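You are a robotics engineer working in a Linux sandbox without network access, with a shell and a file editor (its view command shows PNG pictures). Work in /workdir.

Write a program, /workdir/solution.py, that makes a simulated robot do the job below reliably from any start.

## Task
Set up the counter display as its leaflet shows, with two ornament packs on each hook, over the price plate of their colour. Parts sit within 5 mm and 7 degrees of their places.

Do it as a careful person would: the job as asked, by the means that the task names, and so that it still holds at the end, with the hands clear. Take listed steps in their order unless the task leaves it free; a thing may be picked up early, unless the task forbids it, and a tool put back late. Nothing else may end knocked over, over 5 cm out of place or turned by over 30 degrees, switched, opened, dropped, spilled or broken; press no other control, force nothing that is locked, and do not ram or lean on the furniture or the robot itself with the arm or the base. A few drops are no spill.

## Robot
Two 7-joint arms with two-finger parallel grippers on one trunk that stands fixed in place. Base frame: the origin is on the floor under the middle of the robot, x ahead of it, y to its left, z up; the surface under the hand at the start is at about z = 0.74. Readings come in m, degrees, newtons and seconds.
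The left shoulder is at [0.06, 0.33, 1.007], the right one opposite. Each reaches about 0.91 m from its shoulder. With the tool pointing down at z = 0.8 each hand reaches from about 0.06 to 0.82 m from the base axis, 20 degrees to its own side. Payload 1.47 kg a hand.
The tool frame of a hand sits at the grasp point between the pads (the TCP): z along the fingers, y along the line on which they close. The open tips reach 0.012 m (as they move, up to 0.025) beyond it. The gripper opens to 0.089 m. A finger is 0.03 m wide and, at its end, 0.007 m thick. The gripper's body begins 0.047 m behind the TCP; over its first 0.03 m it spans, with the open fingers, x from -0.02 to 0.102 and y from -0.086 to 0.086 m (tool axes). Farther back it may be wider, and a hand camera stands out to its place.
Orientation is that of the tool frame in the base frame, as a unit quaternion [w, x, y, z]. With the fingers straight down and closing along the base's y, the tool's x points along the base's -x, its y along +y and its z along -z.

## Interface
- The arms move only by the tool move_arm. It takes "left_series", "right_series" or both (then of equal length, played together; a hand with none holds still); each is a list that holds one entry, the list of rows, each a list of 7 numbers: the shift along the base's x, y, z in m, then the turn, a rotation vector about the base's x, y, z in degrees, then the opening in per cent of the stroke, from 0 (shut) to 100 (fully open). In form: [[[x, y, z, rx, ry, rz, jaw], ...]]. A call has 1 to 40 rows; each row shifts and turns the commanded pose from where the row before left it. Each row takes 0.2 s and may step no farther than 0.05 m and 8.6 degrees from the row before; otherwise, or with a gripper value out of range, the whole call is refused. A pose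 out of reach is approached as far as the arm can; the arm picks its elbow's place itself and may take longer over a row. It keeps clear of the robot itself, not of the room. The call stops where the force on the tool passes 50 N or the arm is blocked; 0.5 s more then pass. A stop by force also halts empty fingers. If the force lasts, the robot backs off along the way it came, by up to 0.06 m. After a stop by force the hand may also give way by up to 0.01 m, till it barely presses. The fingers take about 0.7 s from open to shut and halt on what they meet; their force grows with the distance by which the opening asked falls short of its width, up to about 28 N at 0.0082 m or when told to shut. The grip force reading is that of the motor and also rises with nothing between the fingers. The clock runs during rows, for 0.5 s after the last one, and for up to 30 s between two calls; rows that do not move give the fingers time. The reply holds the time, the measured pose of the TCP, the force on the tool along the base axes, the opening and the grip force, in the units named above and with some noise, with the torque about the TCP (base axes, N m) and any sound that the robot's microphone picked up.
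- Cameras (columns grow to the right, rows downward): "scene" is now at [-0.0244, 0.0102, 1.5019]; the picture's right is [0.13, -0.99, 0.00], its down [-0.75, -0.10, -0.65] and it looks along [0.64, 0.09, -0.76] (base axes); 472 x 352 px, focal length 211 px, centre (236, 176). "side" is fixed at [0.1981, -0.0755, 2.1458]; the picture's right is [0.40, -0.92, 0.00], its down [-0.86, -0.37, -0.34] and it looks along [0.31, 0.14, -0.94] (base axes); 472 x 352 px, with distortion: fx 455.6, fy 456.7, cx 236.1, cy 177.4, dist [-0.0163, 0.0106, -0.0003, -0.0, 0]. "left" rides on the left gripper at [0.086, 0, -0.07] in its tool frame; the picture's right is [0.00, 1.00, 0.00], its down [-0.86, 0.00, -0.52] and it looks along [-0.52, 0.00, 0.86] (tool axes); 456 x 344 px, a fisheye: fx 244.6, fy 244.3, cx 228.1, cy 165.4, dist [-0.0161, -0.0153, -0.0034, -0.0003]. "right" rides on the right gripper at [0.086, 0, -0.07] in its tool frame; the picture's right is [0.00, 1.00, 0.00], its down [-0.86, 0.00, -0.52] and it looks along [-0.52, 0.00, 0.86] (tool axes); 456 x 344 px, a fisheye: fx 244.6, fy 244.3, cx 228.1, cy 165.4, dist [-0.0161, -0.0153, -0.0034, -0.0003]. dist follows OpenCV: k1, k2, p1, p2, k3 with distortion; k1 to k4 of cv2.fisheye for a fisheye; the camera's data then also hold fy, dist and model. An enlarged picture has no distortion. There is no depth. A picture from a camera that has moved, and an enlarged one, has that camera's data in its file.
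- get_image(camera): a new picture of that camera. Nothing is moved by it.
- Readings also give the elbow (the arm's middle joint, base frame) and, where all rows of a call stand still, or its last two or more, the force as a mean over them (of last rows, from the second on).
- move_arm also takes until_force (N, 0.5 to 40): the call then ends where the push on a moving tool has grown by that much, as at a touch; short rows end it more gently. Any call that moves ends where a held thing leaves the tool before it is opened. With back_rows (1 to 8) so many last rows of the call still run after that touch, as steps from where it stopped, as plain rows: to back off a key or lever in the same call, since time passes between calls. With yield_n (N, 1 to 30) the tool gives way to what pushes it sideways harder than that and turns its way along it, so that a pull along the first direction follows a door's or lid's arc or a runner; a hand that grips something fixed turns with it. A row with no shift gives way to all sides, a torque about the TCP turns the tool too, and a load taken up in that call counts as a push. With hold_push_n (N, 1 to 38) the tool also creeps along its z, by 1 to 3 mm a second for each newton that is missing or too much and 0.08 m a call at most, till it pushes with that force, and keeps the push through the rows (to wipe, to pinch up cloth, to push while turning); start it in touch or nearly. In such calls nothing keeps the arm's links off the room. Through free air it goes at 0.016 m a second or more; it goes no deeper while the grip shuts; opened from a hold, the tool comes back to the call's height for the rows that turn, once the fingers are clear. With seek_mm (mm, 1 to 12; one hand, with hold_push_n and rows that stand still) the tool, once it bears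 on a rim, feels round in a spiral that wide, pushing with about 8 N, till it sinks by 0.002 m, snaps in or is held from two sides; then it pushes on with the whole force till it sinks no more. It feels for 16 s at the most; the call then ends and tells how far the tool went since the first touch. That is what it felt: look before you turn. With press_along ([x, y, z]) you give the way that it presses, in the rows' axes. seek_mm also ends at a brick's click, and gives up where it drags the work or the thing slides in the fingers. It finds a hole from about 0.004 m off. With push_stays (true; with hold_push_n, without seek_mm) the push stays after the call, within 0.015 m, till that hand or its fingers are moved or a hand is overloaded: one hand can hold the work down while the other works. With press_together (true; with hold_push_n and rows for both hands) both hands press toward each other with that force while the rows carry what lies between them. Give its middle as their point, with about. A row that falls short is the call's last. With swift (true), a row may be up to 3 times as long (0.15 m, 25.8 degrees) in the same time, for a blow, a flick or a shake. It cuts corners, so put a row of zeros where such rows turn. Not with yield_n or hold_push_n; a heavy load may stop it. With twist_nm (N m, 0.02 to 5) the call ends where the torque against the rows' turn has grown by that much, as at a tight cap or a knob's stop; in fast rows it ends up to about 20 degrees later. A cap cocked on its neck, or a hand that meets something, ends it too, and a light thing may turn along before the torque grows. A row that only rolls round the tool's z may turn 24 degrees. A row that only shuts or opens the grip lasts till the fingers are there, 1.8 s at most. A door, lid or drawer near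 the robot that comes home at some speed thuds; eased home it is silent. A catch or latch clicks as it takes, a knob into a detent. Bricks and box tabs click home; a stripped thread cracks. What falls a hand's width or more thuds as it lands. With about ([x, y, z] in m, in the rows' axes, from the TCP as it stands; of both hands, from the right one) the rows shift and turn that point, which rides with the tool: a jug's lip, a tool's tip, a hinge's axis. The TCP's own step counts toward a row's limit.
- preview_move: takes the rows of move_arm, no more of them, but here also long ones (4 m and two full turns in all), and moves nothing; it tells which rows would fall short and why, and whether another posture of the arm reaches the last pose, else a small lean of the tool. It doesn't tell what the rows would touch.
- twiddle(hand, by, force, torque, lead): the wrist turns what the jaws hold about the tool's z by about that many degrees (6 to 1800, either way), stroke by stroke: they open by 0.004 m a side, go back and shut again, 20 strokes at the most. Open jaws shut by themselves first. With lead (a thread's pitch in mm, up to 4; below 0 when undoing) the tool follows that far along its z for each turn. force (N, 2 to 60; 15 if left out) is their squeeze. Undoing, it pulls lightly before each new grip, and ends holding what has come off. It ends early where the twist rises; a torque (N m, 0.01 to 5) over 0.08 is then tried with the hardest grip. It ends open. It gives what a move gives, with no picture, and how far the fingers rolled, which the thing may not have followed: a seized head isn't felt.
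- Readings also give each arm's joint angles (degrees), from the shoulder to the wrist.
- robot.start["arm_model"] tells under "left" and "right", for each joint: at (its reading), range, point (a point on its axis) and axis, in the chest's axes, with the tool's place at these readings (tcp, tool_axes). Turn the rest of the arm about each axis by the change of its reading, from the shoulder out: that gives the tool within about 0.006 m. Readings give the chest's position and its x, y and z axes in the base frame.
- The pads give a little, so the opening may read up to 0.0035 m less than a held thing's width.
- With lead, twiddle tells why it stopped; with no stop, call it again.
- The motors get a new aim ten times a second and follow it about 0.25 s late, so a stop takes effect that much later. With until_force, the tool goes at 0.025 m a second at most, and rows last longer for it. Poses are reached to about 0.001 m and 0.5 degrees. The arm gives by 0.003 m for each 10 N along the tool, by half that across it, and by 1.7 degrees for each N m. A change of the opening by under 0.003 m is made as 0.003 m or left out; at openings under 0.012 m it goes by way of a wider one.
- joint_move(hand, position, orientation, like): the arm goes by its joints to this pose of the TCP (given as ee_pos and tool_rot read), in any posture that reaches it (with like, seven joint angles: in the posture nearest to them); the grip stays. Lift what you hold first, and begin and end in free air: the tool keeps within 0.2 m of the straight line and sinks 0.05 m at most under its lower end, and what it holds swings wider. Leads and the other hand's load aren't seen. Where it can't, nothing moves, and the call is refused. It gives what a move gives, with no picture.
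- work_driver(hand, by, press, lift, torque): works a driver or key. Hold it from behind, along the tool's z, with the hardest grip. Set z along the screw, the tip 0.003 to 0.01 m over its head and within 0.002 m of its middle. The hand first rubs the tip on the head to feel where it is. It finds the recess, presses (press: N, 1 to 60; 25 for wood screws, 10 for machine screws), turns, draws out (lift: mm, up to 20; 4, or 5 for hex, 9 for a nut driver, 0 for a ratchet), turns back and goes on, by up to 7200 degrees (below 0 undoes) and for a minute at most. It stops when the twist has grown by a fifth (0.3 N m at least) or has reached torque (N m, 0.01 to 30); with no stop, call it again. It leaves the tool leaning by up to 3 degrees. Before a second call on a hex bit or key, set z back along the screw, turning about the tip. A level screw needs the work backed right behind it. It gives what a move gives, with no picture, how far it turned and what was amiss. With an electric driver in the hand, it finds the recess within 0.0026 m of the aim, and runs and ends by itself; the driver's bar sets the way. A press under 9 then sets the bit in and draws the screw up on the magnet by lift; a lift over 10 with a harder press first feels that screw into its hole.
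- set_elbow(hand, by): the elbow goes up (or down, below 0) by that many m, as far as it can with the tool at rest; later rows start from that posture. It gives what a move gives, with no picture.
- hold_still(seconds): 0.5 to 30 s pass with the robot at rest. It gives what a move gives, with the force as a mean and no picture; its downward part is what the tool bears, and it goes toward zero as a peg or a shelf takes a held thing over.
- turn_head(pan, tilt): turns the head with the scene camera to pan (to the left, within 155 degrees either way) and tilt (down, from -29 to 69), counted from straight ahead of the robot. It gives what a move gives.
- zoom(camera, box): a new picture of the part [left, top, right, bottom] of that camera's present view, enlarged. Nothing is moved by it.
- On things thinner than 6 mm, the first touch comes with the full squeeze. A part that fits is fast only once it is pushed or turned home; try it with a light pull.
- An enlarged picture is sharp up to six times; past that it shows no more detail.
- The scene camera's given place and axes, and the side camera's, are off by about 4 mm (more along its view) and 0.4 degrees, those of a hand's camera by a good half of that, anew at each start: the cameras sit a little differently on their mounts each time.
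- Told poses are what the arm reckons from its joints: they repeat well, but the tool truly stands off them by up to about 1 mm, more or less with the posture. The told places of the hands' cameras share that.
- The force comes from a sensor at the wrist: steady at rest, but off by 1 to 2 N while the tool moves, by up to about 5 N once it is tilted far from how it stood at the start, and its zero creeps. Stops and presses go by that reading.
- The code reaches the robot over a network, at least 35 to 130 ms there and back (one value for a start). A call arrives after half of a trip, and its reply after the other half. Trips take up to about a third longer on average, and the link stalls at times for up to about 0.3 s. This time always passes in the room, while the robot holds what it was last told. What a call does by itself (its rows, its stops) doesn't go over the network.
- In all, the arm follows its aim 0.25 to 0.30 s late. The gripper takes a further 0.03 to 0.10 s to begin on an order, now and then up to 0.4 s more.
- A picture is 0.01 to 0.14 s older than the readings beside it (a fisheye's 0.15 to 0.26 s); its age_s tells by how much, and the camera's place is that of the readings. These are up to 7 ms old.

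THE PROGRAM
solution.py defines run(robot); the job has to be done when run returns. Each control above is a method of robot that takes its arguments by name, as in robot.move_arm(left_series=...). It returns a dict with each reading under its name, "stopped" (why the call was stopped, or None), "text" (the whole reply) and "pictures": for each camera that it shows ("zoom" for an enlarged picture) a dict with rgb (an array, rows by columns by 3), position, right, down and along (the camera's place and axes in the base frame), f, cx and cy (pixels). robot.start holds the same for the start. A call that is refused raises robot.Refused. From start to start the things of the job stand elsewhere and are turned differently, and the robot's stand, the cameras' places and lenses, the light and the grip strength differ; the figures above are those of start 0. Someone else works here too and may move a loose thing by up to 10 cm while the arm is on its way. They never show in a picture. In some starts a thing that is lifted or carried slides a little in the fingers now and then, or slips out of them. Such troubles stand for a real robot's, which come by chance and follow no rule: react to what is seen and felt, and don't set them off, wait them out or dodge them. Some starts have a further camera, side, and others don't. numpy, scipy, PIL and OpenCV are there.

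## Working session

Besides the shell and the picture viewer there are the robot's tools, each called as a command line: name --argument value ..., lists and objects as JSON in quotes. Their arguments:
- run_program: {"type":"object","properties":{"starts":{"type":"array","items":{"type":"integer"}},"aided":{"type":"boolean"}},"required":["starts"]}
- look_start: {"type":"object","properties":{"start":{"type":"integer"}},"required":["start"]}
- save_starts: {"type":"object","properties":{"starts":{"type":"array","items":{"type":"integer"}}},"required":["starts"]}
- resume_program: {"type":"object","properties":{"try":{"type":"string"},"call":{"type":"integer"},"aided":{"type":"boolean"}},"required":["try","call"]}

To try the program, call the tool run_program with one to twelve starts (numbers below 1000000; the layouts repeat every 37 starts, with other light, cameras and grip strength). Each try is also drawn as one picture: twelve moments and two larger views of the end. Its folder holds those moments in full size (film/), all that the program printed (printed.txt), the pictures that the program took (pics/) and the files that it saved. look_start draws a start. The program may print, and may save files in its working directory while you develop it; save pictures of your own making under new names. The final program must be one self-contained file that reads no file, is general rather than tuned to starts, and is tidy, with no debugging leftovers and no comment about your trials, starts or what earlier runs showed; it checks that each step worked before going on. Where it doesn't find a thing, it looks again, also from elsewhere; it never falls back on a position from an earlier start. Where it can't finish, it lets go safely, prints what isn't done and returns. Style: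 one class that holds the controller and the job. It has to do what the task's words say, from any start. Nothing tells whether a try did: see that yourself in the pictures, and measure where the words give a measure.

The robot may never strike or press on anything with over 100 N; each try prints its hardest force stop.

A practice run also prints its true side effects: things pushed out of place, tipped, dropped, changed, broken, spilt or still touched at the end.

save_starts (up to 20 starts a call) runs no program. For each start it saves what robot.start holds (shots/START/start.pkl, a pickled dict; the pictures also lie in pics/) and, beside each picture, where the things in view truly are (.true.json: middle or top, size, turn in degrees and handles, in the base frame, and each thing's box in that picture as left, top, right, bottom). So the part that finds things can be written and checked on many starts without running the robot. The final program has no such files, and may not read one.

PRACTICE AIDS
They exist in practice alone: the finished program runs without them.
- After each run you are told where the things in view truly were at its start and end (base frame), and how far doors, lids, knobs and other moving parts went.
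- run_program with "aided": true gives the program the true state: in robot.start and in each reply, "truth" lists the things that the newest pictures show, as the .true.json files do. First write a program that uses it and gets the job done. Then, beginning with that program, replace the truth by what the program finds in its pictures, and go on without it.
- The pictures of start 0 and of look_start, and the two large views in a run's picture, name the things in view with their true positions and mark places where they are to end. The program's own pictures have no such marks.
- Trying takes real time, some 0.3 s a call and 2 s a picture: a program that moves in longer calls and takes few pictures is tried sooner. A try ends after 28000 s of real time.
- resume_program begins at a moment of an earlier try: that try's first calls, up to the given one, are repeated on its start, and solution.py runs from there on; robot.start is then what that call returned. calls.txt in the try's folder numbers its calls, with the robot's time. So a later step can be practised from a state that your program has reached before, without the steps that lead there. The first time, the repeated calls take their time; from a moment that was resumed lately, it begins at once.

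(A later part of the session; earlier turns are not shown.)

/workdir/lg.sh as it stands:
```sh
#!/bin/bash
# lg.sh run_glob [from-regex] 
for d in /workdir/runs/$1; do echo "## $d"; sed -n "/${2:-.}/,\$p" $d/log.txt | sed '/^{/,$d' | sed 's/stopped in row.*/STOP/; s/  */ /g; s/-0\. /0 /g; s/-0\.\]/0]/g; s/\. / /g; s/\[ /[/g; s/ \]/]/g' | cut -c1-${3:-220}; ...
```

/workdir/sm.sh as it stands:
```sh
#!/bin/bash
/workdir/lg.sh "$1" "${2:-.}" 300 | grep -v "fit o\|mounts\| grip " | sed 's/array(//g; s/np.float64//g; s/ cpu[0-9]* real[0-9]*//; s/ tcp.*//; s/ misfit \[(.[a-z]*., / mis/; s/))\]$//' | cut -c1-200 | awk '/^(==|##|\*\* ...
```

run_program --starts '[37,38,42,48,51,56,58,61]'

```text
start 37: the program ran to its end; ended at 1011 s after 637 calls; force stops 0; side effects: none; picture: runs/019_start37/film.png
truly, at the start (base frame, m): display base middle [0.648, 0.062, 0.763], turned -64.0 degrees; slotted upright middle [0.705, 0.427, 0.82], turned -85.0 degrees; slotted upright middle [0.71, 0.357, 0.82], turned 95.0 degrees; notched crossbar middle [0.479, 0.122, 0.755], turned -92.0 degrees; bar hook middle [0.695, 0.49, 0.755], turned 80.0 degrees; snowflake ornament pack middle [0.827, -0.113, 0.778], turned 155.0 degrees; snowflake ornament pack middle [0.451, -0.103, 0.778], turned 127.0 degrees; price plate middle [0.623, 0.385, 0.76], turned -85.0 degrees; bar hook middle [0.427, 0.26, 0.755], turned -179.0 degrees; penguin ornament pack middle [0.879, -0.193, 0.778], turned -78.0 degrees; penguin ornament pack middle [0.644, -0.236, 0.778], turned -140.0 degrees; price plate middle [0.662, 0.389, 0.76], turned -85.0 degrees; bar hook middle [0.772, 0.462, 0.755], turned 14.0 degrees; star ornament pack middle [0.464, -0.192,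 0.778], turned -77.0 degrees; star ornament pack middle [0.638, -0.158, 0.778], turned 75.0 degrees; price plate middle [0.583, 0.382, 0.76], turned -85.0 degrees
truly, at the end (base frame, m): display base middle [0.648, 0.062, 0.763], turned -64.0 degrees; slotted upright middle [0.627, 0.194, 0.827], turned -64.0 degrees; slotted upright middle [0.739, -0.036, 0.827], turned 116.0 degrees; notched crossbar middle [0.682, 0.078, 0.893], turned 116.0 degrees; bar hook middle [0.651, 0.063, 0.896], turned -64.0 degrees; snowflake ornament pack middle [0.606, 0.124, 0.852], turned 116.0 degrees; snowflake ornament pack middle [0.626, 0.134, 0.853], turned 115.0 degrees; price plate middle [0.566, 0.106, 0.767], turned 116.0 degrees; bar hook middle [0.619, 0.13, 0.896], turned -64.0 degrees; penguin ornament pack middle [0.638, 0.056, 0.852], turned -63.0 degrees; penguin ornament pack middle [0.658, 0.066, 0.853], turned 116.0 degrees; price plate middle [0.598, 0.038, 0.767], turned 116.0 degrees; bar hook middle [0.684, -0.004, 0.896], turned -64.0 degrees; star ornament pack middle [0.69, -0.001, 0.853], turned -64.0 degrees; star ornament pack middle [0.669, -0.011, 0.851], turned 117.0 degrees; price plate middle [0.631, -0.03, 0.767], turned 116.0 degrees
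The display is set up.
END #637 pics 222 t1011 cpu148 real1764

start 38: the program ran to its end; ended at 1102 s after 707 calls; force stops 0; side effects: none; picture: runs/019_start38/film.png
truly, at the start (base frame, m): display base middle [0.704, 0.069, 0.763], turned -93.0 degrees; slotted upright middle [0.78, 0.365, 0.82], turned -107.0 degrees; slotted upright middle [0.76, 0.298, 0.82], turned 73.0 degrees; notched crossbar middle [0.535, 0.115, 0.755], turned -91.0 degrees; bar hook middle [0.528, 0.356, 0.755], turned 93.0 degrees; snowflake ornament pack middle [0.598, 0.07, 0.778], turned -75.0 degrees; snowflake ornament pack middle [0.581, -0.23, 0.778], turned -167.0 degrees; price plate middle [0.689, 0.357, 0.76], turned -107.0 degrees; bar hook middle [0.648, 0.53, 0.755], turned 93.0 degrees; penguin ornament pack middle [0.715, -0.204, 0.778], turned -16.0 degrees; penguin ornament pack middle [0.81, -0.046, 0.778], turned 77.0 degrees; price plate middle [0.727, 0.345, 0.76], turned -107.0 degrees; bar hook middle [0.542, 0.497, 0.755], turned 70.0 degrees; star ornament pack middle [0.482, 0.092, 0.778], turned 73.0 degrees; star ornament pack middle [0.804, -0.119, 0.778], turned 88.0 degrees; price plate middle [0.65, 0.368, 0.76], turned -107.0 degrees
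truly, at the end (base frame, m): display base middle [0.704, 0.069, 0.763], turned -93.0 degrees; slotted upright middle [0.751, 0.195, 0.827], turned -93.0 degrees; slotted upright middle [0.736, -0.061, 0.827], turned 87.0 degrees; notched crossbar middle [0.743, 0.067, 0.893], turned -93.0 degrees; bar hook middle [0.713, 0.143, 0.896], turned -93.0 degrees; snowflake ornament pack middle [0.72, 0.143, 0.853], turned 87.0 degrees; snowflake ornament pack middle [0.7, 0.144, 0.852], turned 87.0 degrees; price plate middle [0.654, 0.148, 0.767], turned -93.0 degrees; bar hook middle [0.709, 0.069, 0.896], turned -93.0 degrees; penguin ornament pack middle [0.695, 0.07, 0.852], turned -93.0 degrees; penguin ornament pack middle [0.715, 0.069, 0.853], turned 87.0 degrees; price plate middle [0.649, 0.073, 0.767], turned -93.0 degrees; bar hook middle [0.704, -0.005, 0.896], turned -93.0 degrees; star ornament pack middle [0.69, -0.004, 0.852], turned -94.0 degrees; star ornament pack middle [0.711, -0.006, 0.853], turned 87.0 degrees; price plate middle [0.645, -0.002, 0.767], turned -94.0 degrees
Setback: the left hand missed the hook.
The display is set up.
END #707 pics 240 t1102 cpu176 real1857

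start 42: the program ran to its end; ended at 1156 s after 741 calls; force stops 0; side effects: none; picture: runs/019_start42/film.png
truly, at the start (base frame, m): display base middle [0.685, -0.009, 0.763], turned -112.0 degrees; slotted upright middle [0.787, 0.28, 0.82], turned -113.0 degrees; slotted upright middle [0.76, 0.215, 0.82], turned 67.0 degrees; notched crossbar middle [0.505, 0.063, 0.755], turned -93.0 degrees; bar hook middle [0.525, 0.258, 0.755], turned 151.0 degrees; snowflake ornament pack middle [0.764, -0.231, 0.778], turned -72.0 degrees; snowflake ornament pack middle [0.518, -0.187, 0.778], turned 151.0 degrees; price plate middle [0.695, 0.281, 0.76], turned -113.0 degrees; bar hook middle [0.829, 0.404, 0.755], turned 110.0 degrees; penguin ornament pack middle [0.652, -0.264, 0.778], turned 99.0 degrees; penguin ornament pack middle [0.5, -0.132, 0.778], turned -164.0 degrees; price plate middle [0.732, 0.265, 0.76], turned -113.0 degrees; bar hook middle [0.688, 0.453, 0.755], turned 110.0 degrees; star ornament pack middle [0.881, -0.28, 0.778], turned 35.0 degrees; star ornament pack middle [0.582, -0.241, 0.778], turned -33.0 degrees; price plate middle [0.659, 0.296, 0.76], turned -113.0 degrees
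truly, at the end (base frame, m): display base middle [0.685, -0.009, 0.763], turned -112.0 degrees; slotted upright middle [0.77, 0.095, 0.827], turned -112.0 degrees; slotted upright middle [0.673, -0.142, 0.827], turned 68.0 degrees; notched crossbar middle [0.721, -0.022, 0.893], turned 68.0 degrees; bar hook middle [0.717, 0.06, 0.896], turned -112.0 degrees; snowflake ornament pack middle [0.704, 0.066, 0.852], turned -112.0 degrees; snowflake ornament pack middle [0.723, 0.058, 0.853], turned -112.0 degrees; price plate middle [0.662, 0.081, 0.767], turned -113.0 degrees; bar hook middle [0.661, -0.078, 0.896], turned -112.0 degrees; penguin ornament pack middle [0.695, -0.013, 0.853], turned -112.0 degrees; penguin ornament pack middle [0.676, -0.004, 0.852], turned -112.0 degrees; price plate middle [0.634, 0.012, 0.767], turned -112.0 degrees; bar hook middle [0.688, -0.01, 0.896], turned -112.0 degrees; star ornament pack middle [0.645, -0.072, 0.851], turned -111.0 degrees; star ornament pack middle [0.667, -0.08, 0.853], turned -112.0 degrees; price plate middle [0.606, -0.058, 0.767], turned 68.0 degrees
Setback: the left hand missed the hook.
The display is set up.
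END #741 pics 236 t1156 cpu170 real1923

start 48: the program did not end by itself; ended at 81 s after 80 calls; force stops 0; side effects: none; picture: runs/019_start48/film.png
truly, at the start (base frame, m): display base middle [0.701, 0.003, 0.763], turned -76.0 degrees; slotted upright middle [0.794, 0.271, 0.82], turned -92.0 degrees; slotted upright middle [0.792, 0.201, 0.82], turned 88.0 degrees; notched crossbar middle [0.547, -0.055, 0.755], turned -86.0 degrees; bar hook middle [0.593, 0.223, 0.755], turned -111.0 degrees; snowflake ornament pack middle [0.749, -0.246, 0.778], turned 129.0 degrees; snowflake ornament pack middle [0.588, -0.226, 0.778], turned -47.0 degrees; price plate middle [0.708, 0.239, 0.76], turned -92.0 degrees; bar hook middle [0.509, 0.12, 0.755], turned 86.0 degrees; penguin ornament pack middle [0.519, -0.243, 0.778], turned 162.0 degrees; penguin ornament pack middle [0.813, -0.247, 0.778], turned 170.0 degrees; price plate middle [0.748, 0.238, 0.76], turned -92.0 degrees; bar hook middle [0.593, 0.323, 0.755], turned -10.0 degrees; star ornament pack middle [0.65, -0.351, 0.778], turned 96.0 degrees; star ornament pack middle [0.667, -0.254, 0.778], turned -123.0 degrees; price plate middle [0.668, 0.241, 0.76], turned -92.0 degrees
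truly, at the end (base frame, m): display base middle [0.701, 0.003, 0.763], turned -76.0 degrees; slotted upright middle [0.794, 0.271, 0.82], turned -92.0 degrees; slotted upright middle [0.792, 0.201, 0.82], turned 88.0 degrees; notched crossbar middle [0.547, -0.055, 0.755], turned -86.0 degrees; bar hook middle [0.593, 0.223, 0.755], turned -111.0 degrees; snowflake ornament pack middle [0.749, -0.246, 0.778], turned 129.0 degrees; snowflake ornament pack middle [0.588, -0.226, 0.778], turned -47.0 degrees; price plate middle [0.708, 0.239, 0.76], turned -92.0 degrees; bar hook middle [0.509, 0.12, 0.755], turned 86.0 degrees; penguin ornament pack middle [0.519, -0.243, 0.778], turned 162.0 degrees; penguin ornament pack middle [0.813, -0.247, 0.778], turned 170.0 degrees; price plate middle [0.748, 0.238, 0.76], turned -92.0 degrees; bar hook middle [0.593, 0.323, 0.755], turned -10.0 degrees; star ornament pack middle [0.65, -0.351, 0.778], turned 96.0 degrees; star ornament pack middle [0.667, -0.254, 0.778], turned -123.0 degrees; price plate middle [0.668, 0.241, 0.76], turned -92.0 degrees

start 51: the program ran to its end; ended at 1035 s after 643 calls; force stops 0; side effects: none; picture: runs/019_start51/film.png
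truly, at the start (base frame, m): display base middle [0.646, 0.097, 0.763], turned -87.0 degrees; slotted upright middle [0.785, 0.408, 0.82], turned -89.0 degrees; slotted upright middle [0.787, 0.338, 0.82], turned 91.0 degrees; notched crossbar middle [0.677, 0.286, 0.751], turned 178.0 degrees; bar hook middle [0.529, 0.418, 0.755], turned -97.0 degrees; snowflake ornament pack middle [0.644, -0.172, 0.778], turned 120.0 degrees; snowflake ornament pack middle [0.551, -0.138, 0.778], turned -175.0 degrees; price plate middle [0.701, 0.371, 0.76], turned -89.0 degrees; bar hook middle [0.495, 0.259, 0.755], turned 164.0 degrees; penguin ornament pack middle [0.739, -0.1, 0.778], turned 124.0 degrees; penguin ornament pack middle [0.792, -0.141, 0.778], turned 84.0 degrees; price plate middle [0.741, 0.372, 0.76], turned -89.0 degrees; bar hook middle [0.53, 0.49, 0.755], turned -148.0 degrees; star ornament pack middle [0.742, -0.239, 0.778], turned -70.0 degrees; star ornament pack middle [0.653, -0.103, 0.778], turned -113.0 degrees; price plate middle [0.661, 0.37, 0.76], turned -89.0 degrees
truly, at the end (base frame, m): display base middle [0.646, 0.097, 0.763], turned -87.0 degrees; slotted upright middle [0.677, 0.227, 0.827], turned -87.0 degrees; slotted upright middle [0.693, -0.028, 0.827], turned 93.0 degrees; notched crossbar middle [0.684, 0.099, 0.893], turned 93.0 degrees; bar hook middle [0.645, 0.172, 0.896], turned -87.0 degrees; snowflake ornament pack middle [0.631, 0.171, 0.852], turned 93.0 degrees; snowflake ornament pack middle [0.653, 0.173, 0.853], turned -87.0 degrees; price plate middle [0.587, 0.168, 0.767], turned 93.0 degrees; bar hook middle [0.654, 0.022, 0.896], turned -87.0 degrees; penguin ornament pack middle [0.635, 0.096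, 0.852], turned 93.0 degrees; penguin ornament pack middle [0.656, 0.096, 0.853], turned 94.0 degrees; price plate middle [0.591, 0.094, 0.767], turned 93.0 degrees; bar hook middle [0.65, 0.096, 0.896], turned -87.0 degrees; star ornament pack middle [0.661, 0.022, 0.853], turned -87.0 degrees; star ornament pack middle [0.64, 0.021, 0.852], turned -87.0 degrees; price plate middle [0.596, 0.019, 0.767], turned 93.0 degrees
The display is set up.
END #643 pics 211 t1035 cpu155 real1802

start 56: the program ran to its end; ended at 1110 s after 740 calls; force stops 0; side effects: none; picture: runs/019_start56/film.png
truly, at the start (base frame, m): display base middle [0.651, -0.012, 0.763], turned 87.0 degrees; slotted upright middle [0.718, 0.265, 0.82], turned -110.0 degrees; slotted upright middle [0.694, 0.199, 0.82], turned 70.0 degrees; notched crossbar middle [0.528, -0.057, 0.755], turned -87.0 degrees; bar hook middle [0.749, 0.407, 0.755], turned 94.0 degrees; snowflake ornament pack middle [0.447, -0.127, 0.778], turned -10.0 degrees; snowflake ornament pack middle [0.574, -0.296, 0.778], turned 14.0 degrees; price plate middle [0.626, 0.261, 0.76], turned -110.0 degrees; bar hook middle [0.487, 0.374, 0.755], turned 91.0 degrees; penguin ornament pack middle [0.741, -0.218, 0.778], turned 69.0 degrees; penguin ornament pack middle [0.583, -0.22, 0.778], turned -127.0 degrees; price plate middle [0.663, 0.247, 0.76], turned -110.0 degrees; bar hook middle [0.432, 0.027, 0.755], turned -173.0 degrees; star ornament pack middle [0.688, -0.253, 0.778], turned -80.0 degrees; star ornament pack middle [0.824, -0.338, 0.778], turned -95.0 degrees; price plate middle [0.588, 0.274, 0.76], turned -110.0 degrees
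truly, at the end (base frame, m): display base middle [0.651, -0.012, 0.763], turned 87.0 degrees; slotted upright middle [0.619, 0.118, 0.827], turned -93.0 degrees; slotted upright middle [0.604, -0.137, 0.827], turned 87.0 degrees; notched crossbar middle [0.612, -0.009, 0.893], turned 87.0 degrees; bar hook middle [0.651, 0.064, 0.896], turned 87.0 degrees; snowflake ornament pack middle [0.658, -0.087, 0.852], turned -93.0 degrees; snowflake ornament pack middle [0.636, -0.085, 0.853], turned -94.0 degrees; price plate middle [0.701, -0.09, 0.767], turned -94.0 degrees; bar hook middle [0.647, -0.011, 0.896], turned 87.0 degrees; penguin ornament pack middle [0.661, -0.013, 0.852], turned 86.0 degrees; penguin ornament pack middle [0.641, -0.011, 0.853], turned 87.0 degrees; price plate middle [0.705, -0.015, 0.767], turned -93.0 degrees; bar hook middle [0.642, -0.086, 0.896], turned 87.0 degrees; star ornament pack middle [0.645, 0.064, 0.853], turned 87.0 degrees; star ornament pack middle [0.666, 0.063, 0.852], turned -94.0 degrees; price plate middle [0.71, 0.06, 0.767], turned -94.0 degrees
Setback: the place is out of reach with this grip.
Setback: the place is out of reach with this grip.
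The display is set up.
END #740 pics 257 t1110 cpu193 real1965

start 58: the program ran to its end; ended at 616 s after 385 calls; force stops 0; side effects: none; picture: runs/019_start58/film.png
truly, at the start (base frame, m): display base middle [0.635, 0.026, 0.763], turned 93.0 degrees; slotted upright middle [0.731, 0.29, 0.82], turned -90.0 degrees; slotted upright middle [0.732, 0.22, 0.82], turned 90.0 degrees; notched crossbar middle [0.666, -0.206, 0.751], turned -179.0 degrees; bar hook middle [0.623, 0.391, 0.755], turned -165.0 degrees; snowflake ornament pack middle [0.444, -0.163, 0.778], turned 0.0 degrees; snowflake ornament pack middle [0.809, -0.269, 0.778], turned 4.0 degrees; price plate middle [0.647, 0.255, 0.76], turned -90.0 degrees; bar hook middle [0.524, 0.297, 0.755], turned 131.0 degrees; penguin ornament pack middle [0.434, -0.293, 0.778], turned 42.0 degrees; penguin ornament pack middle [0.522, -0.248, 0.778], turned 162.0 degrees; price plate middle [0.687, 0.255, 0.76], turned -90.0 degrees; bar hook middle [0.675, 0.376, 0.755], turned -178.0 degrees; star ornament pack middle [0.654, -0.268, 0.778], turned 100.0 degrees; star ornament pack middle [0.7, -0.161, 0.778], turned 174.0 degrees; price plate middle [0.607, 0.255, 0.76], turned -90.0 degrees
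truly, at the end (base frame, m): display base middle [0.635, 0.026, 0.763], turned 93.0 degrees; slotted upright middle [0.602, -0.104, 0.827], turned 93.0 degrees; slotted upright middle [0.588, 0.151, 0.827], turned -86.0 degrees; notched crossbar middle [0.598, 0.02, 0.904], turned -85.0 degrees; bar hook middle [0.638, -0.048, 0.916], turned 94.0 degrees; snowflake ornament pack middle [0.444, -0.163, 0.778], turned 0.0 degrees; snowflake ornament pack middle [0.809, -0.269, 0.778], turned 4.0 degrees; price plate middle [0.647, 0.255, 0.76], turned -90.0 degrees; bar hook middle [0.475, 0.166, 0.755], turned 0.0 degrees; penguin ornament pack middle [0.434, -0.293, 0.778], turned 42.0 degrees; penguin ornament pack middle [0.522, -0.248, 0.778], turned 162.0 degrees; price plate middle [0.687, 0.255, 0.76], turned -90.0 degrees; bar hook middle [0.675, 0.376, 0.755], turned -178.0 degrees; star ornament pack middle [0.654, -0.268, 0.778], turned 100.0 degrees; star ornament pack middle [0.7, -0.161, 0.778], turned 174.0 degrees; price plate middle [0.607, 0.255, 0.76], turned -90.0 degrees
Setback: the upright slipped out of the left hand.
Setback: the hook and its place do not show as they should.
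Setback: there is no way to bring the bar to its place.
Setback: there is no way to bring the bar to its place.
END #385 pics 157 t614 cpu193 real1220

start 61: the program ran to its end; ended at 1349 s after 837 calls; force stops 0; side effects: none; picture: runs/019_start61/film.png
truly, at the start (base frame, m): display base middle [0.725, -0.018, 0.763], turned -89.0 degrees; slotted upright middle [0.734, 0.269, 0.82], turned -92.0 degrees; slotted upright middle [0.731, 0.199, 0.82], turned 88.0 degrees; notched crossbar middle [0.568, -0.021, 0.755], turned -83.0 degrees; bar hook middle [0.504, 0.126, 0.755], turned 151.0 degrees; snowflake ornament pack middle [0.522, -0.29, 0.778], turned 5.0 degrees; snowflake ornament pack middle [0.765, -0.211, 0.778], turned -13.0 degrees; price plate middle [0.647, 0.238, 0.76], turned -92.0 degrees; bar hook middle [0.525, 0.4, 0.755], turned 89.0 degrees; penguin ornament pack middle [0.643, -0.217, 0.778], turned -76.0 degrees; penguin ornament pack middle [0.627, -0.303, 0.778], turned -37.0 degrees; price plate middle [0.687, 0.236, 0.76], turned -92.0 degrees; bar hook middle [0.737, 0.401, 0.755], turned 140.0 degrees; star ornament pack middle [0.818, -0.312, 0.778], turned -171.0 degrees; star ornament pack middle [0.498, -0.183, 0.778], turned 131.0 degrees; price plate middle [0.608, 0.239, 0.76], turned -92.0 degrees
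truly, at the end (base frame, m): display base middle [0.725, -0.018, 0.763], turned -89.0 degrees; slotted upright middle [0.762, 0.111, 0.827], turned -89.0 degrees; slotted upright middle [0.766, -0.145, 0.827], turned 91.0 degrees; notched crossbar middle [0.763, -0.017, 0.893], turned -89.0 degrees; bar hook middle [0.729, -0.018, 0.896], turned -89.0 degrees; snowflake ornament pack middle [0.713, 0.056, 0.852], turned 91.0 degrees; snowflake ornament pack middle [0.733, 0.057, 0.853], turned -89.0 degrees; price plate middle [0.668, 0.056, 0.767], turned 91.0 degrees; bar hook middle [0.727, 0.057, 0.896], turned -89.0 degrees; penguin ornament pack middle [0.715, -0.018, 0.852], turned 92.0 degrees; penguin ornament pack middle [0.736, -0.018, 0.853], turned 91.0 degrees; price plate middle [0.67, -0.02, 0.767], turned -89.0 degrees; bar hook middle [0.73, -0.093, 0.896], turned -89.0 degrees; star ornament pack middle [0.715, -0.093, 0.852], turned 91.0 degrees; star ornament pack middle [0.736, -0.093, 0.853], turned -89.0 degrees; price plate middle [0.671, -0.095, 0.767], turned -89.0 degrees
The display is set up.
END #837 pics 271 t1349 cpu194 real2257
```

```bash
cd /workdir; free -m | head -2; cat runs/019_start48/printed.txt | tail -5; tail -3 runs/019_start48/calls.txt; ls runs/019_start48; ./lg.sh "019_start48" . 250; ./sm.sh "019_start58"
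```

```text
               total        used        free      shared  buff/cache   available
Mem:            3984         333        3229          13         649        3651
78 77.7 s zoom
79 79.3 s joint_move
80 81.0 s joint_move
calls.txt
film
film.png
log.txt
o001_base.jpg
o002_base.jpg
o003_leaflet.jpg
o004_search.jpg
pics
printed.txt
search0080_0.pkl
solution.py
## /workdir/runs/019_start48
 fit o1 base 0.82/4.38 [-0.1 -0.5 0 0 0 0.1] wob [2.2 0.5 2 0.7 0.8 1.1]
 mounts [('left', array([0.55, -2.59, 2.22, -0.52, -0.39, -0.06])), ('right', array([2.7 , -1.58, -2.49, -0.34, -0.32, -0.2]))]
 fit o2 base 0.90/0.80 [0 0 0 0 0 0] wob [0.2]
 mounts [('scene', array([1.27, 6.4 , 2.92, 0.48, 0.22, -0.12]))]
 fit o3 leaflet 0.89/1.00 [-0.1 1.5 0.9 0 0 0.1] wob [0.1]
search o4 False missing [] weak [('hook', array([598., 357., 740.]), 0.62, 0.89, 2.86)]

## /workdir/runs/019_start58 |search o4 False missing [] weak []
== #79 t81 upright -1 | pick left upright [731 289 745.] w 20 tilt 15 cost 2.2
** #91 SETBACK Setback: the upright slipped out of the left hand. | misfit [] True |search o8 False missing [('upright', 'pale', 1)] weak [] |search o9 True missing [] weak [('upright', [652., 9., 752.]), 0.92, 0.98, 0.78)]
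== #105 t140 upright -1 | pick left upright [652 9 752.] w 20 tilt 15 cost 1.8 | mis0.9, 0.4)] True
== #135 t203 upright 1 | pick left upright [733 219 745.] w 20 tilt 15 cost 2.5 | #162 stop1.5 34.6  | #165 stop1.5 32.3  | #168 stop1.5 3.5  | mis0.5, 0.3)] True
== #174 t271 bar 0 | pick right bar [666 -207 740.] w 6 tilt 0 cost 3.0 | #206 stop1.5 1.9  | mis0.4, 0.9)] True
== #211 t335 hook blue | pick left hook [633 357 740.] w 12.5 tilt 0 cost 3.5 | #239 stop1.5 18.7  | #242 stop1.5 2.5  | mis0.9, 1.8)] True
== #247 t396 hook red | pick left hook [499 274 740.] w 12.5 tilt 0 cost 3.4 | SLIDE 4.0 | #277 stop1.5 18.6  | #280 stop1.5 10.6  | #281 stop7 10.5 
== #282 t457 hook red | #293 stop1.5 12.2  | #294 stop7 12.1 
== #295 t472 hook red | #306 stop1.5 11.0  | #307 stop7 10.4 
== #308 t487 hook red | #319 stop1.5 18.9  | #322 stop1.5 10.8  | #323 stop7 5.7 
== #324 t508 hook red
** #333 SETBACK Setback: the hook and its place do not show as they should. | shares ba 0.90/0.59 up 0.82/0.51 up 0.90/0.51 ba 0.29/0.58 ho 0.42/0.58 | mis0.4, 0.9), ('up', 0.5, 0.4)] False |search o38 False missing [] weak [('hook', [708., -146., 740.]), 0.63, 0.41, 0.29), ('bar', [963., -26., 740.]), 0.68, 1.0, 0.41)]
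== #352 t536 bar 0 | aside hook [475 200.] | SLIDE 4.4 | #363 stop2.5 2.9 
== #368 t591 bar 0
** #368 SETBACK Setback: there is no way to bring the bar to its place. | misfit [] True |search o42 False missing [] weak []
== #385 t614 bar 0
** #385 SETBACK Setback: there is no way to bring the bar to its place.
END #385 pics 157 t614
```

```bash
cd /workdir; for s in 37 38 42 51 56 61; do ./sm.sh "019_start$s" | sed 's/ pick / /g; s/ cost / c/g; s/tilt /t/g; s/stop1.5 //g; s/#[0-9]* \([0-9]\)/\1/g; s/  */ /g; s/misfit \[(.[a-z]*., //; s/)\] True//' | cut -c1-330; done
```

```text
## /workdir/runs/019_start37 |search o4 False missing [] weak []
== #81 t86 upright -1 | left upright [706 427 745.] w 20 t0 c1.8 | 34.3 | 29.7 | mis0.6, 0.4
== #115 t168 upright 1 | left upright [710 357 745.] w 20 t30 c2.2 | 32.4 | 28.6 | mis0.3, 0.2
== #153 t237 bar 0 | left bar [480 122 744.] w 6 t15 c2.4 | 1.4 | mis0.8, 1.9
== #187 t294 hook blue | left hook [427 225 740.] w 12.5 t15 c3.3 | 2.4 | mis1.3, 0.7
== #219 t349 hook red | left hook [661 496 740.] w 12.5 t15 c3.3 | 3.1 | mis0.6, 0.9
== #252 t404 hook green | left hook [764 496 740.] w 12.5 t30 c5.2 | 2.9 | mis0.9, 0.6
== #287 t470 plate blue | left plate [622 385 745.] w 4 t15 c3.4 | 1.5 | mis0.3, 0.5
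== #320 t526 plate red | left plate [664 388 745.] w 4 t15 c6.3 | 1.3 | mis0.9, 0.5
== #355 t589 plate green | left plate [582 382 745.] w 46 t30 c5.2 | 1.4 | mis0.7, 0.4
== #392 t646 pack ('blue', 0) | left pack [451 -103 740.] w 44 t0 c2.4 | 2.3 | mis1.3, 1.5
== #426 t697 pack ('red', 0) | right pack [644 -236 740.] w 44 t15 c2.3 | mis0.8, 0.7
== #462 t755 pack ('green', 0) | left pack [464 -194 740.] w 44 t15 c2.5
== #490 t797 pack ('green', 0) | 2.9 | mis1.2, 1.7
== #508 t818 pack ('blue', 1) | right pack [828 -114 740.] w 44 t45 c6.6 | REFUSED joint_move it found no way there; nothing moved | REFUSED joint_move it found no way there; nothing moved | swing off r [-42 28 83 104 -57 35 -140.] [-35 15 68 106 -36 26 -152.]
== #538 t867 pack ('blue', 1) | mis1.1, 0.5
== #556 t886 pack ('red', 1) | right pack [880 -195 740.] w 44 t30 c5.7 | mis1.0, 1.3
== #593 t943 pack ('green', 1) | right pack [639 -159 740.] w 44 t0 c3.5 | mis1.4, 1.5
== #628 t995 inspect | shares ba 0.87/0.92 up 0.88/1.06 up 0.91/0.89 ba 0.85/0.91 ho 0.85/1.24 ho 0.86/1.25 ho 0.83/1.21 pl 0.97/1.13 pl 0.78/1.10 pl 0.84/1.10 pa 0.82/1.23 pa 0.80/1.24 pa 0.84/1.21 pa 0.91/1.34 pa 0.89/1. | mis1.0, 0.7), ('up', 1.5, 0.7), ('ba', 0.3, 3.5), ('ho', 1.0, 1.7), ('ho', 1.2, 1.0), ('ho', 1.1, 0.5), (
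END #637 pics 222 t1011

## /workdir/runs/019_start38 |search o4 False missing [] weak [] | aside pack [525 -125.] | right pack [810 -45 740.] w 44 t30 c5.2 | #98 stop2.5 3.4 | aside pack [575 -50.] | right pack [803 -118 740.] w 44 t15 c5.1 | #125 stop2.5 3.4 
== #130 t193 upright -1 | left upright [779 366 745.] w 20 t15 c1.8 | 1.6 | mis0.3, 0.2
== #166 t256 upright 1 | left upright [759 298 745.] w 20 t30 c2.6 | 21.4 | mis0.8, 0.2
== #201 t316 bar 0 | left bar [535 116 744.] w 6 t45 c4.3 | 0.8 | mis1.2, 2.1
== #235 t372 hook blue | left hook [493 354 740.] w 12.5 t30 c4.4
** #248 SETBACK Setback: the left hand missed the hook. | shares ba 0.79/0.65 up 0.86/0.48 up 0.92/0.53 ba 0.85/0.62 | mis0.6, 0.5), ('up', 0.6, 0.3), ('ba', 0.6, 3.4 |search o26 False missing [] weak [('hook', [484., 252., 740.]), 0.84, 0.99, 0.66)]
== #262 t406 hook blue | left hook [484 252 740.] w 12.5 t30 c3.9 | 2.8 | mis1.3, 1.5
== #293 t456 hook red | left hook [613 530 740.] w 12.5 t45 c4.6 | 2.7 | mis0.7, 1.0
== #328 t510 hook green | left hook [510 508 740.] w 12.5 t60 c5.7 | 2.6 | mis1.2, 1.8
== #367 t576 plate blue | left plate [689 358 745.] w 4 t15 c3.0 | 1.5 | mis0.9, 0.4
== #399 t628 plate red | left plate [726 344 745.] w 4 t15 c6.9 | 8.2 | 1.3 | mis0.5, 0.9
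== #435 t687 plate green | left plate [648 369 745.] w 46 t30 c7.0 | 1.1 | mis0.9, 0.7
== #473 t746 pack ('blue', 0) | left pack [597 71 740.] w 44 t0 c2.9 | mis1.0, 0.7
== #510 t803 pack ('red', 0) | left pack [527 -125 740.] w 44 t15 c2.4 | mis0.8, 0.8
== #547 t859 pack ('green', 0) | right pack [574 -48 740.] w 44 t15 c2.4 | 2.2 | mis0.7, 1.5
== #583 t915 pack ('blue', 1) | right pack [579 -229 740.] w 44 t45 c3.8 | SLIDE 3.9
== #610 t960 pack ('blue', 1) | 2.2 | mis2.5, 1.0
== #628 t980 pack ('red', 1) | right pack [716 -204 740.] w 44 t15 c3.8 | REFUSED joint_move it found no way there; nothing moved | mis1.9, 1.3
== #664 t1038 pack ('green', 1) | right pack [481 92 740.] w 44 t15 c3.5 | mis1.7, 1.3
== #697 t1085 inspect | shares ba 0.83/1.05 up 0.84/0.90 up 0.88/0.89 ba 0.88/0.96 ho 0.85/1.21 ho 0.89/1.22 ho 0.84/1.24 pl 0.95/1.24 pl 0.89/1.26 pl 0.89/1.16 pa 0.84/1.11 pa 0.79/1.16 pa 0.87/1.11 pa 0.86/1.43 pa 0.84/1. | mis0.9, 0.7), ('up', 0.9, 0.3), ('ba', 0.7, 3.6), ('ho', 1.5, 0.9), ('ho', 0.6, 1.4), ('ho', 0.3, 0.9), 
END #707 pics 240 t1102

## /workdir/runs/019_start42 |search o4 False missing [] weak []
== #77 t80 upright -1 | left upright [787 279 745.] w 20 t15 c2.0 | 33.1 | 33.1 | 34.6 | 33.5 | 29.0 | mis0.4, 0.2
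== #121 t176 upright 1 | left upright [760 214 745.] w 20 t30 c2.7 | 34.1 | mis1.0, 0.5
== #158 t236 bar 0 | right bar [504 63 744.] w 6 t15 c2.7 | 20.2 | 20.8 | 19.2 | 20.5 | 20.2 | 2.2 | mis1.8, 2.5
== #211 t318 hook blue | left hook [508 228 740.] w 16.0 t15 c5.5 | 2.5 | mis0.9, 0.8
== #245 t376 hook red | aside hook [530 250.] | left hook [656 441 740.] w 12.5 t15 c6.2
** #256 SETBACK Setback: the left hand missed the hook. | shares ba 0.85/0.76 up 0.87/0.48 up 0.95/0.49 ba 0.86/0.58 ho 0.81/0.64 | mis0.9, 0.4), ('up', 0.4, 0.3), ('ba', 0.6, 3.3), ('ho', 2.1, 3.0 |search o24 False missing [] weak [('hook', [597., 385., 740.]), 0.87, 0.94, 0.52)]
== #271 t404 hook red | left hook [597 385 740.] w 16.0 t15 c6.1 | 2.5 | mis0.7, 0.6
== #303 t461 hook green | aside hook [530 250.] | left hook [797 392 740.] w 16.0 t15 c6.6 | #325 stop2.5 2.9 
== #330 t508 hook green | right hook [530 250 740.] w 12.5 t30 c3.8 | 3.3 | mis1.2, 0.8
== #366 t569 plate blue | left plate [697 281 745.] w 4 t15 c2.9 | 9.2 | 8.3 | 1.1 | mis0.5, 0.8
== #405 t638 plate red | left plate [732 263 745.] w 4 t15 c6.3 | 7.8 | 8.1 | 0.9 | mis0.9, 0.4
== #445 t705 plate green | left plate [658 296 745.] w 4 t15 c3.4 | 8.9 | 9.2 | 1.0 | mis1.5, 1.6
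== #484 t767 pack ('blue', 0) | left pack [518 -189 740.] w 44 t15 c3.0 | mis0.7, 0.9
== #520 t828 pack ('red', 0) | right pack [653 -266 740.] w 44 t15 c2.3 | mis0.9, 1.2
== #558 t886 pack ('green', 0) | right pack [582 -241 740.] w 44 t0 c2.4 | mis0.7, 0.3
== #595 t941 pack ('blue', 1) | right pack [766 -233 740.] w 44 t30 c5.0 | mis2.0, 1.2
== #634 t1000 pack ('red', 1) | right pack [500 -132 740.] w 44 t15 c3.5 | mis2.4, 1.6
== #670 t1050 pack ('green', 1) | aside pack [525 -225.] | right pack [883 -282 740.] w 18 t45 c7.1 | #691 stop2.5 3.0 
== #696 t1094 pack ('green', 1) | right pack [525 -226 740.] w 44 t0 c3.1 | mis3.3, 1.5
== #729 t1137 inspect | shares ba 0.86/1.02 up 0.87/0.85 up 0.91/0.92 ba 0.90/0.96 ho 0.67/1.15 ho 0.84/1.18 ho 0.78/1.15 pl 0.87/1.09 pl 0.89/1.10 pl 0.87/1.08 pa 0.86/0.97 pa 0.90/0.90 pa 0.85/0.99 pa 0.88/1.40 pa 0.90/1. | mis1.1, 0.9), ('up', 1.2, 1.0), ('ba', 0.3, 5.5), ('ho', 1.4, 6.0), ('ho', 0.8, 2.5), ('ho', 1.4, 1.9), 
END #741 pics 236 t1156

## /workdir/runs/019_start51 |search o4 False missing [] weak []
== #80 t80 upright -1 | left upright [786 407 745.] w 20 t15 c1.9 | 29.5 | mis0.5, 0.1
== #112 t160 upright 1 | left upright [787 337 745.] w 20 t15 c1.9 | 1.9 | mis0.6, 0.3
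== #143 t211 bar 0 | left bar [677 285 740.] w 6 t15 c4.1 | 20.4 | 1.0 | mis0.9, 1.7
== #184 t277 hook blue | left hook [564 413 740.] w 12.5 t0 c3.2 | 2.6 | mis0.5, 0.4
== #218 t331 hook red | left hook [549 460 740.] w 12.5 t0 c3.4 | 3.3 | mis1.4, 0.8
== #252 t388 hook green | left hook [486 226 740.] w 12.5 t15 c3.8 | SLIDE 3.6 | 18.7 | 14.9 | 2.8 | mis0.8, 0.8
== #294 t464 plate blue | left plate [702 370 745.] w 4 t15 c3.2 | SLIDE 4.5 | 8.7 | 9.6 | 8.4 | 9.4 | 8.4 | 1.6 | mis0.5, 1.5
== #343 t545 plate red | left plate [742 371 745.] w 4 t15 c6.7 | SLIDE 5.0 | 0.9 | mis0.9, 0.4
== #377 t604 plate green | left plate [662 370 745.] w 4 t15 c3.0 | 1.4 | mis0.7, 1.2
== #412 t670 pack ('blue', 0) | left pack [550 -138 740.] w 44 t0 c2.3 | mis0.7, 1.3
== #448 t730 pack ('red', 0) | right pack [792 -142 740.] w 44 t15 c2.5 | mis1.0, 1.7
== #487 t791 pack ('green', 0) | right pack [741 -240 740.] w 44 t15 c2.6 | mis0.4, 0.6
== #523 t852 pack ('blue', 1) | right pack [643 -174 740.] w 44 t15 c4.8 | mis1.3, 0.6
== #560 t908 pack ('red', 1) | right pack [739 -101 740.] w 44 t15 c4.2 | mis1.3, 1.2
== #596 t965 pack ('green', 1) | left pack [652 -104 740.] w 44 t15 c3.6 | mis1.3, 1.1
== #633 t1019 inspect | shares ba 0.85/0.95 up 0.90/0.99 up 0.93/0.90 ba 0.87/0.97 ho 0.86/1.25 ho 0.90/1.23 ho 0.88/1.23 pl 0.92/1.12 pl 0.86/1.10 pl 0.90/1.01 pa 0.83/1.27 pa 0.86/1.27 pa 0.86/1.12 pa 0.83/1.34 pa 0.83/1. | mis1.3, 0.6), ('up', 0.9, 0.9), ('ba', 0.7, 4.3), ('ho', 1.0, 0.4), ('ho', 1.7, 0.8), ('ho', 1.9, 1.3), 
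END #643 pics 211 t1035

## /workdir/runs/019_start56 |search o4 False missing [] weak []
== #78 t74 upright -1 | left upright [693 199 745.] w 20 t15 c1.9 | 34.6 | 1.5 | mis0.3, 0.3
== #110 t151 upright 1 | left upright [717 266 745.] w 20 t15 c1.8 | 1.9 | mis0.7, 0.3
== #141 t202 bar 0 | left bar [528 -57 744.] w 6 t0 c2.2 | 1.2 | mis0.6, 1.7
== #176 t258 hook blue | right hook [436 -6 740.] w 12.5 t0 c3.2 | 2.3 | mis1.7, 0.8
== #212 t315 hook red | left hook [452 374 740.] w 12.5 t0 c3.8 | 2.2 | mis0.8, 1.4
== #246 t369 hook green | left hook [714 404 740.] w 12.5 t15 c3.4 | 3.1 | mis0.9, 3.1
== #279 t422 plate blue | right plate [625 261 745.] w 4 t30 c4.6 | 1.0 | mis1.0, 1.2
== #317 t484 plate red | aside plate [475 125.] | left plate [663 246 745.] w 4 t15 c8.3 | #342 stop2.5 3.4 
== #347 t538 plate red | right plate [474 124 740.] w 4 t15 c6.0 | REFUSED joint_move it found no way there; nothing moved | mis0.9, 0.6
== #388 t611 plate green | left plate [586 273 745.] w 4 t15 c3.0 | mis0.9, 0.7
== #426 t672 pack ('blue', 0) | right pack [573 -295 740.] w 44 t0 c2.4 | 1.9 | mis0.7, 0.9
== #466 t731 pack ('red', 0) | right pack [583 -221 740.] w 44 t15 c5.6 | 1.3 | mis0.3, 1.3
== #502 t789 pack ('green', 0) | aside pack [475 125.] | right pack [688 -253 740.] w 44 t0 c4.7 | #526 stop2.5 3.3 
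== #531 t837 pack ('green', 0) | left pack [475 126 740.] w 44 t0 c2.6
** #544 SETBACK Setback: the place is out of reach with this grip. | shares ba 0.89/0.47 up 0.92/0.51 up 0.92/0.51 ba 0.89/0.53 ho 0.86/0.51 ho 0.86/0.53 ho 0.85/0.53 pl 0.77/0.22 pl 0.68/0.20 pl 0.93/0.54 pa 0.88/0.33 pa 0.83/0.27 | mis0.5, 0.4), ('up', 0.7, 0.3), ('ba', 0.4, 1.0), ('ho', 1.6, 4.4), ('ho', 1.2, 2.0), ('ho', 1.1
== #560 t874 pack ('green', 0) | SLIDE 3.5 | mis0.4, 1.5
== #585 t916 pack ('blue', 1) | right pack [448 -127 740.] w 44 t0 c3.2
== #612 t956 pack ('blue', 1) | 1.4 | mis0.5, 1.4
== #630 t974 pack ('red', 1) | right pack [741 -219 740.] w 44 t15 c3.3
== #659 t1015 pack ('red', 1) | mis1.3, 1.3
== #677 t1032 pack ('green', 1) | right pack [826 -338 740.] w 44 t15 c3.7
** #689 SETBACK Setback: the place is out of reach with this grip. | shares ba 0.88/0.44 up 0.89/0.51 up 0.93/0.51 ba 0.90/0.53 ho 0.90/0.47 ho 0.82/0.50 ho 0.81/0.53 pl 0.63/0.20 pl 0.78/0.11 pl 0.88/0.23 pa 0.91/0.34 pa 0.84/0.27 pa 0.83/0.34 pa 0.76/0.40 pa 0.89/0. | mis1.4, 0.6), ('up', 1.6, 0.5), ('ba', 0.4, 0.3), ('ho', 1.
== #704 t1056 pack ('green', 1) | SLIDE 3.6 | mis0.6, 1.1
== #728 t1092 inspect | shares ba 0.85/0.80 up 0.77/1.03 up 0.83/0.96 ba 0.82/0.94 ho 0.75/1.12 ho 0.84/1.14 ho 0.85/1.13 pl 0.92/0.71 pl 0.75/0.73 pl 0.82/0.73 pa 0.72/1.04 pa 0.77/1.06 pa 0.77/1.03 pa 0.80/0.95 pa 0.80/0. | mis0.5, 1.2), ('up', 0.8, 1.2), ('ba', 0.5, 0.8), ('ho', 1.7, 3.0), ('ho', 0.9, 2.2), ('ho', 1.1, 2.6), 
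END #740 pics 257 t1110

## /workdir/runs/019_start61 |search o4 False missing [] weak []
== #80 t87 upright -1 | left upright [734 269 745.] w 20 t15 c1.9 | 4.3 | mis0.6, 0.4
== #113 t167 upright 1 | left upright [731 198 745.] w 20 t60 c5.4 | mis1.4, 0.1
== #149 t229 bar 0 | left bar [567 -20 744.] w 6 t60 c6.2 | 1.3 | mis0.7, 0.7
== #186 t293 hook blue | left hook [492 400 740.] w 12.5 t45 c4.8 | 9.4 | mis1.4, 1.7
== #223 t359 hook red | left hook [487 96 740.] w 16.0 t30 c6.2 | 5.6 
== #253 t412 hook red | 6.0 
== #266 t429 hook red | 14.6 | 14.8 | 18.8 | 14.6 | 14.7 | 24.8 
== #293 t471 hook red | aside hook [525 150.] | #308 stop2.5 4.4 
== #313 t502 hook red | left hook [524 150 740.] w 16.0 t30 c6.1 | 6.8 
== #344 t557 hook red
== #353 t561 hook red | 2.9 | mis0.6, 1.2
== #370 t583 hook green | aside hook [525 150.] | left hook [716 374 740.] w 12.5 t0 c8.3 | #391 stop2.5 3.1 
== #396 t643 hook green | right hook [526 151 740.] w 16.0 t15 c5.6 | 2.4 | mis1.1, 0.6
== #431 t704 plate blue | left plate [648 237 745.] w 4 t30 c3.1 | 8.8 | 8.6 | 9.1 | mis0.7, 1.0
== #474 t774 plate red | left plate [688 235 745.] w 46 t30 c7.0 | 8.7 | 8.9 | 9.0 | 8.6 | 7.9 | 9.1 
== #519 t841 plate red | 1.0 | mis0.9, 0.8
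== #535 t857 plate green | right plate [608 239 745.] w 4 t30 c3.6 | 1.6 | mis0.7, 0.2
== #571 t922 pack ('blue', 0) | right pack [764 -212 740.] w 44 t30 c3.2 | REFUSED joint_move it found no way there; nothing moved | REFUSED joint_move it found no way there; nothing moved | mis1.5, 0.8
== #610 t991 pack ('red', 0) | right pack [626 -304 740.] w 44 t15 c2.3 | mis0.9, 0.6
== #646 t1054 pack ('green', 0) | right pack [497 -183 740.] w 44 t15 c2.5 | 3.1 | mis0.7, 1.7
== #682 t1111 pack ('blue', 1) | right pack [522 -293 740.] w 44 t15 c4.0 | mis1.1, 0.9
== #718 t1170 pack ('red', 1) | right pack [644 -217 740.] w 44 t15 c3.5
== #745 t1213 pack ('red', 1) | 2.3 | mis2.4, 1.6
== #763 t1231 pack ('green', 1) | aside pack [575 -200.] | right pack [818 -313 740.] w 18 t15 c6.8 | #787 stop2.5 2.8 
== #792 t1278 pack ('green', 1) | right pack [574 -200 740.] w 44 t15 c3.5 | mis1.3, 1.2
== #827 t1332 inspect | shares ba 0.81/1.03 up 0.89/0.95 up 0.87/1.07 ba 0.87/0.97 ho 0.85/1.23 ho 0.84/1.24 ho 0.79/1.25 pl 0.81/1.49 pl 0.89/1.07 pl 0.85/1.27 pa 0.88/1.04 pa 0.85/1.11 pa 0.80/1.16 pa 0.91/1.43 pa 0.92/1. | mis1.1, 0.6), ('up', 1.5, 0.8), ('ba', 0.4, 3.4), ('ho', 0.7, 0.7), ('ho', 0.5, 1.7), ('ho', 0.8, 1.9), 
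END #837 pics 271 t1349
```

```bash
cd /workdir; ls; ls dev; wc -l dev/p*.py dev/dbg.py; ls runs | tail -20
```

```text
dev
lg.sh
mont.py
ov.py
pics
runs
shots
show.py
sm.sh
solution.py
start0
summ.py
surv
v
arm_model.pkl
base_lib.py
chk.py
dbg.py
dimfit.py
ed.py
ex1.py
ex2.py
f1.pkl
f2.pkl
f3.pkl
f_a.txt
f_b.txt
feas.py
fit1.py
fit2.py
fit3.py
hb.py
kin.py
mk.py
mkw.py
mos.py
np_.py
off.py
old
p1.py
p2.py
p3.py
p4.py
t1.py
t2.py
tv.py
tvall.sh
x1.py
   321 dev/p1.py
   477 dev/p2.py
   347 dev/p3.py
   513 dev/p4.py
   134 dev/dbg.py
  1792 total
011_start0
012_start0
013_start0
013_start10
013_start24
014_start0
014_start10
014_start24
015_start10
016_start10
017_start10
018_start10
019_start37
019_start38
019_start42
019_start48
019_start51
019_start56
019_start58
019_start61
```

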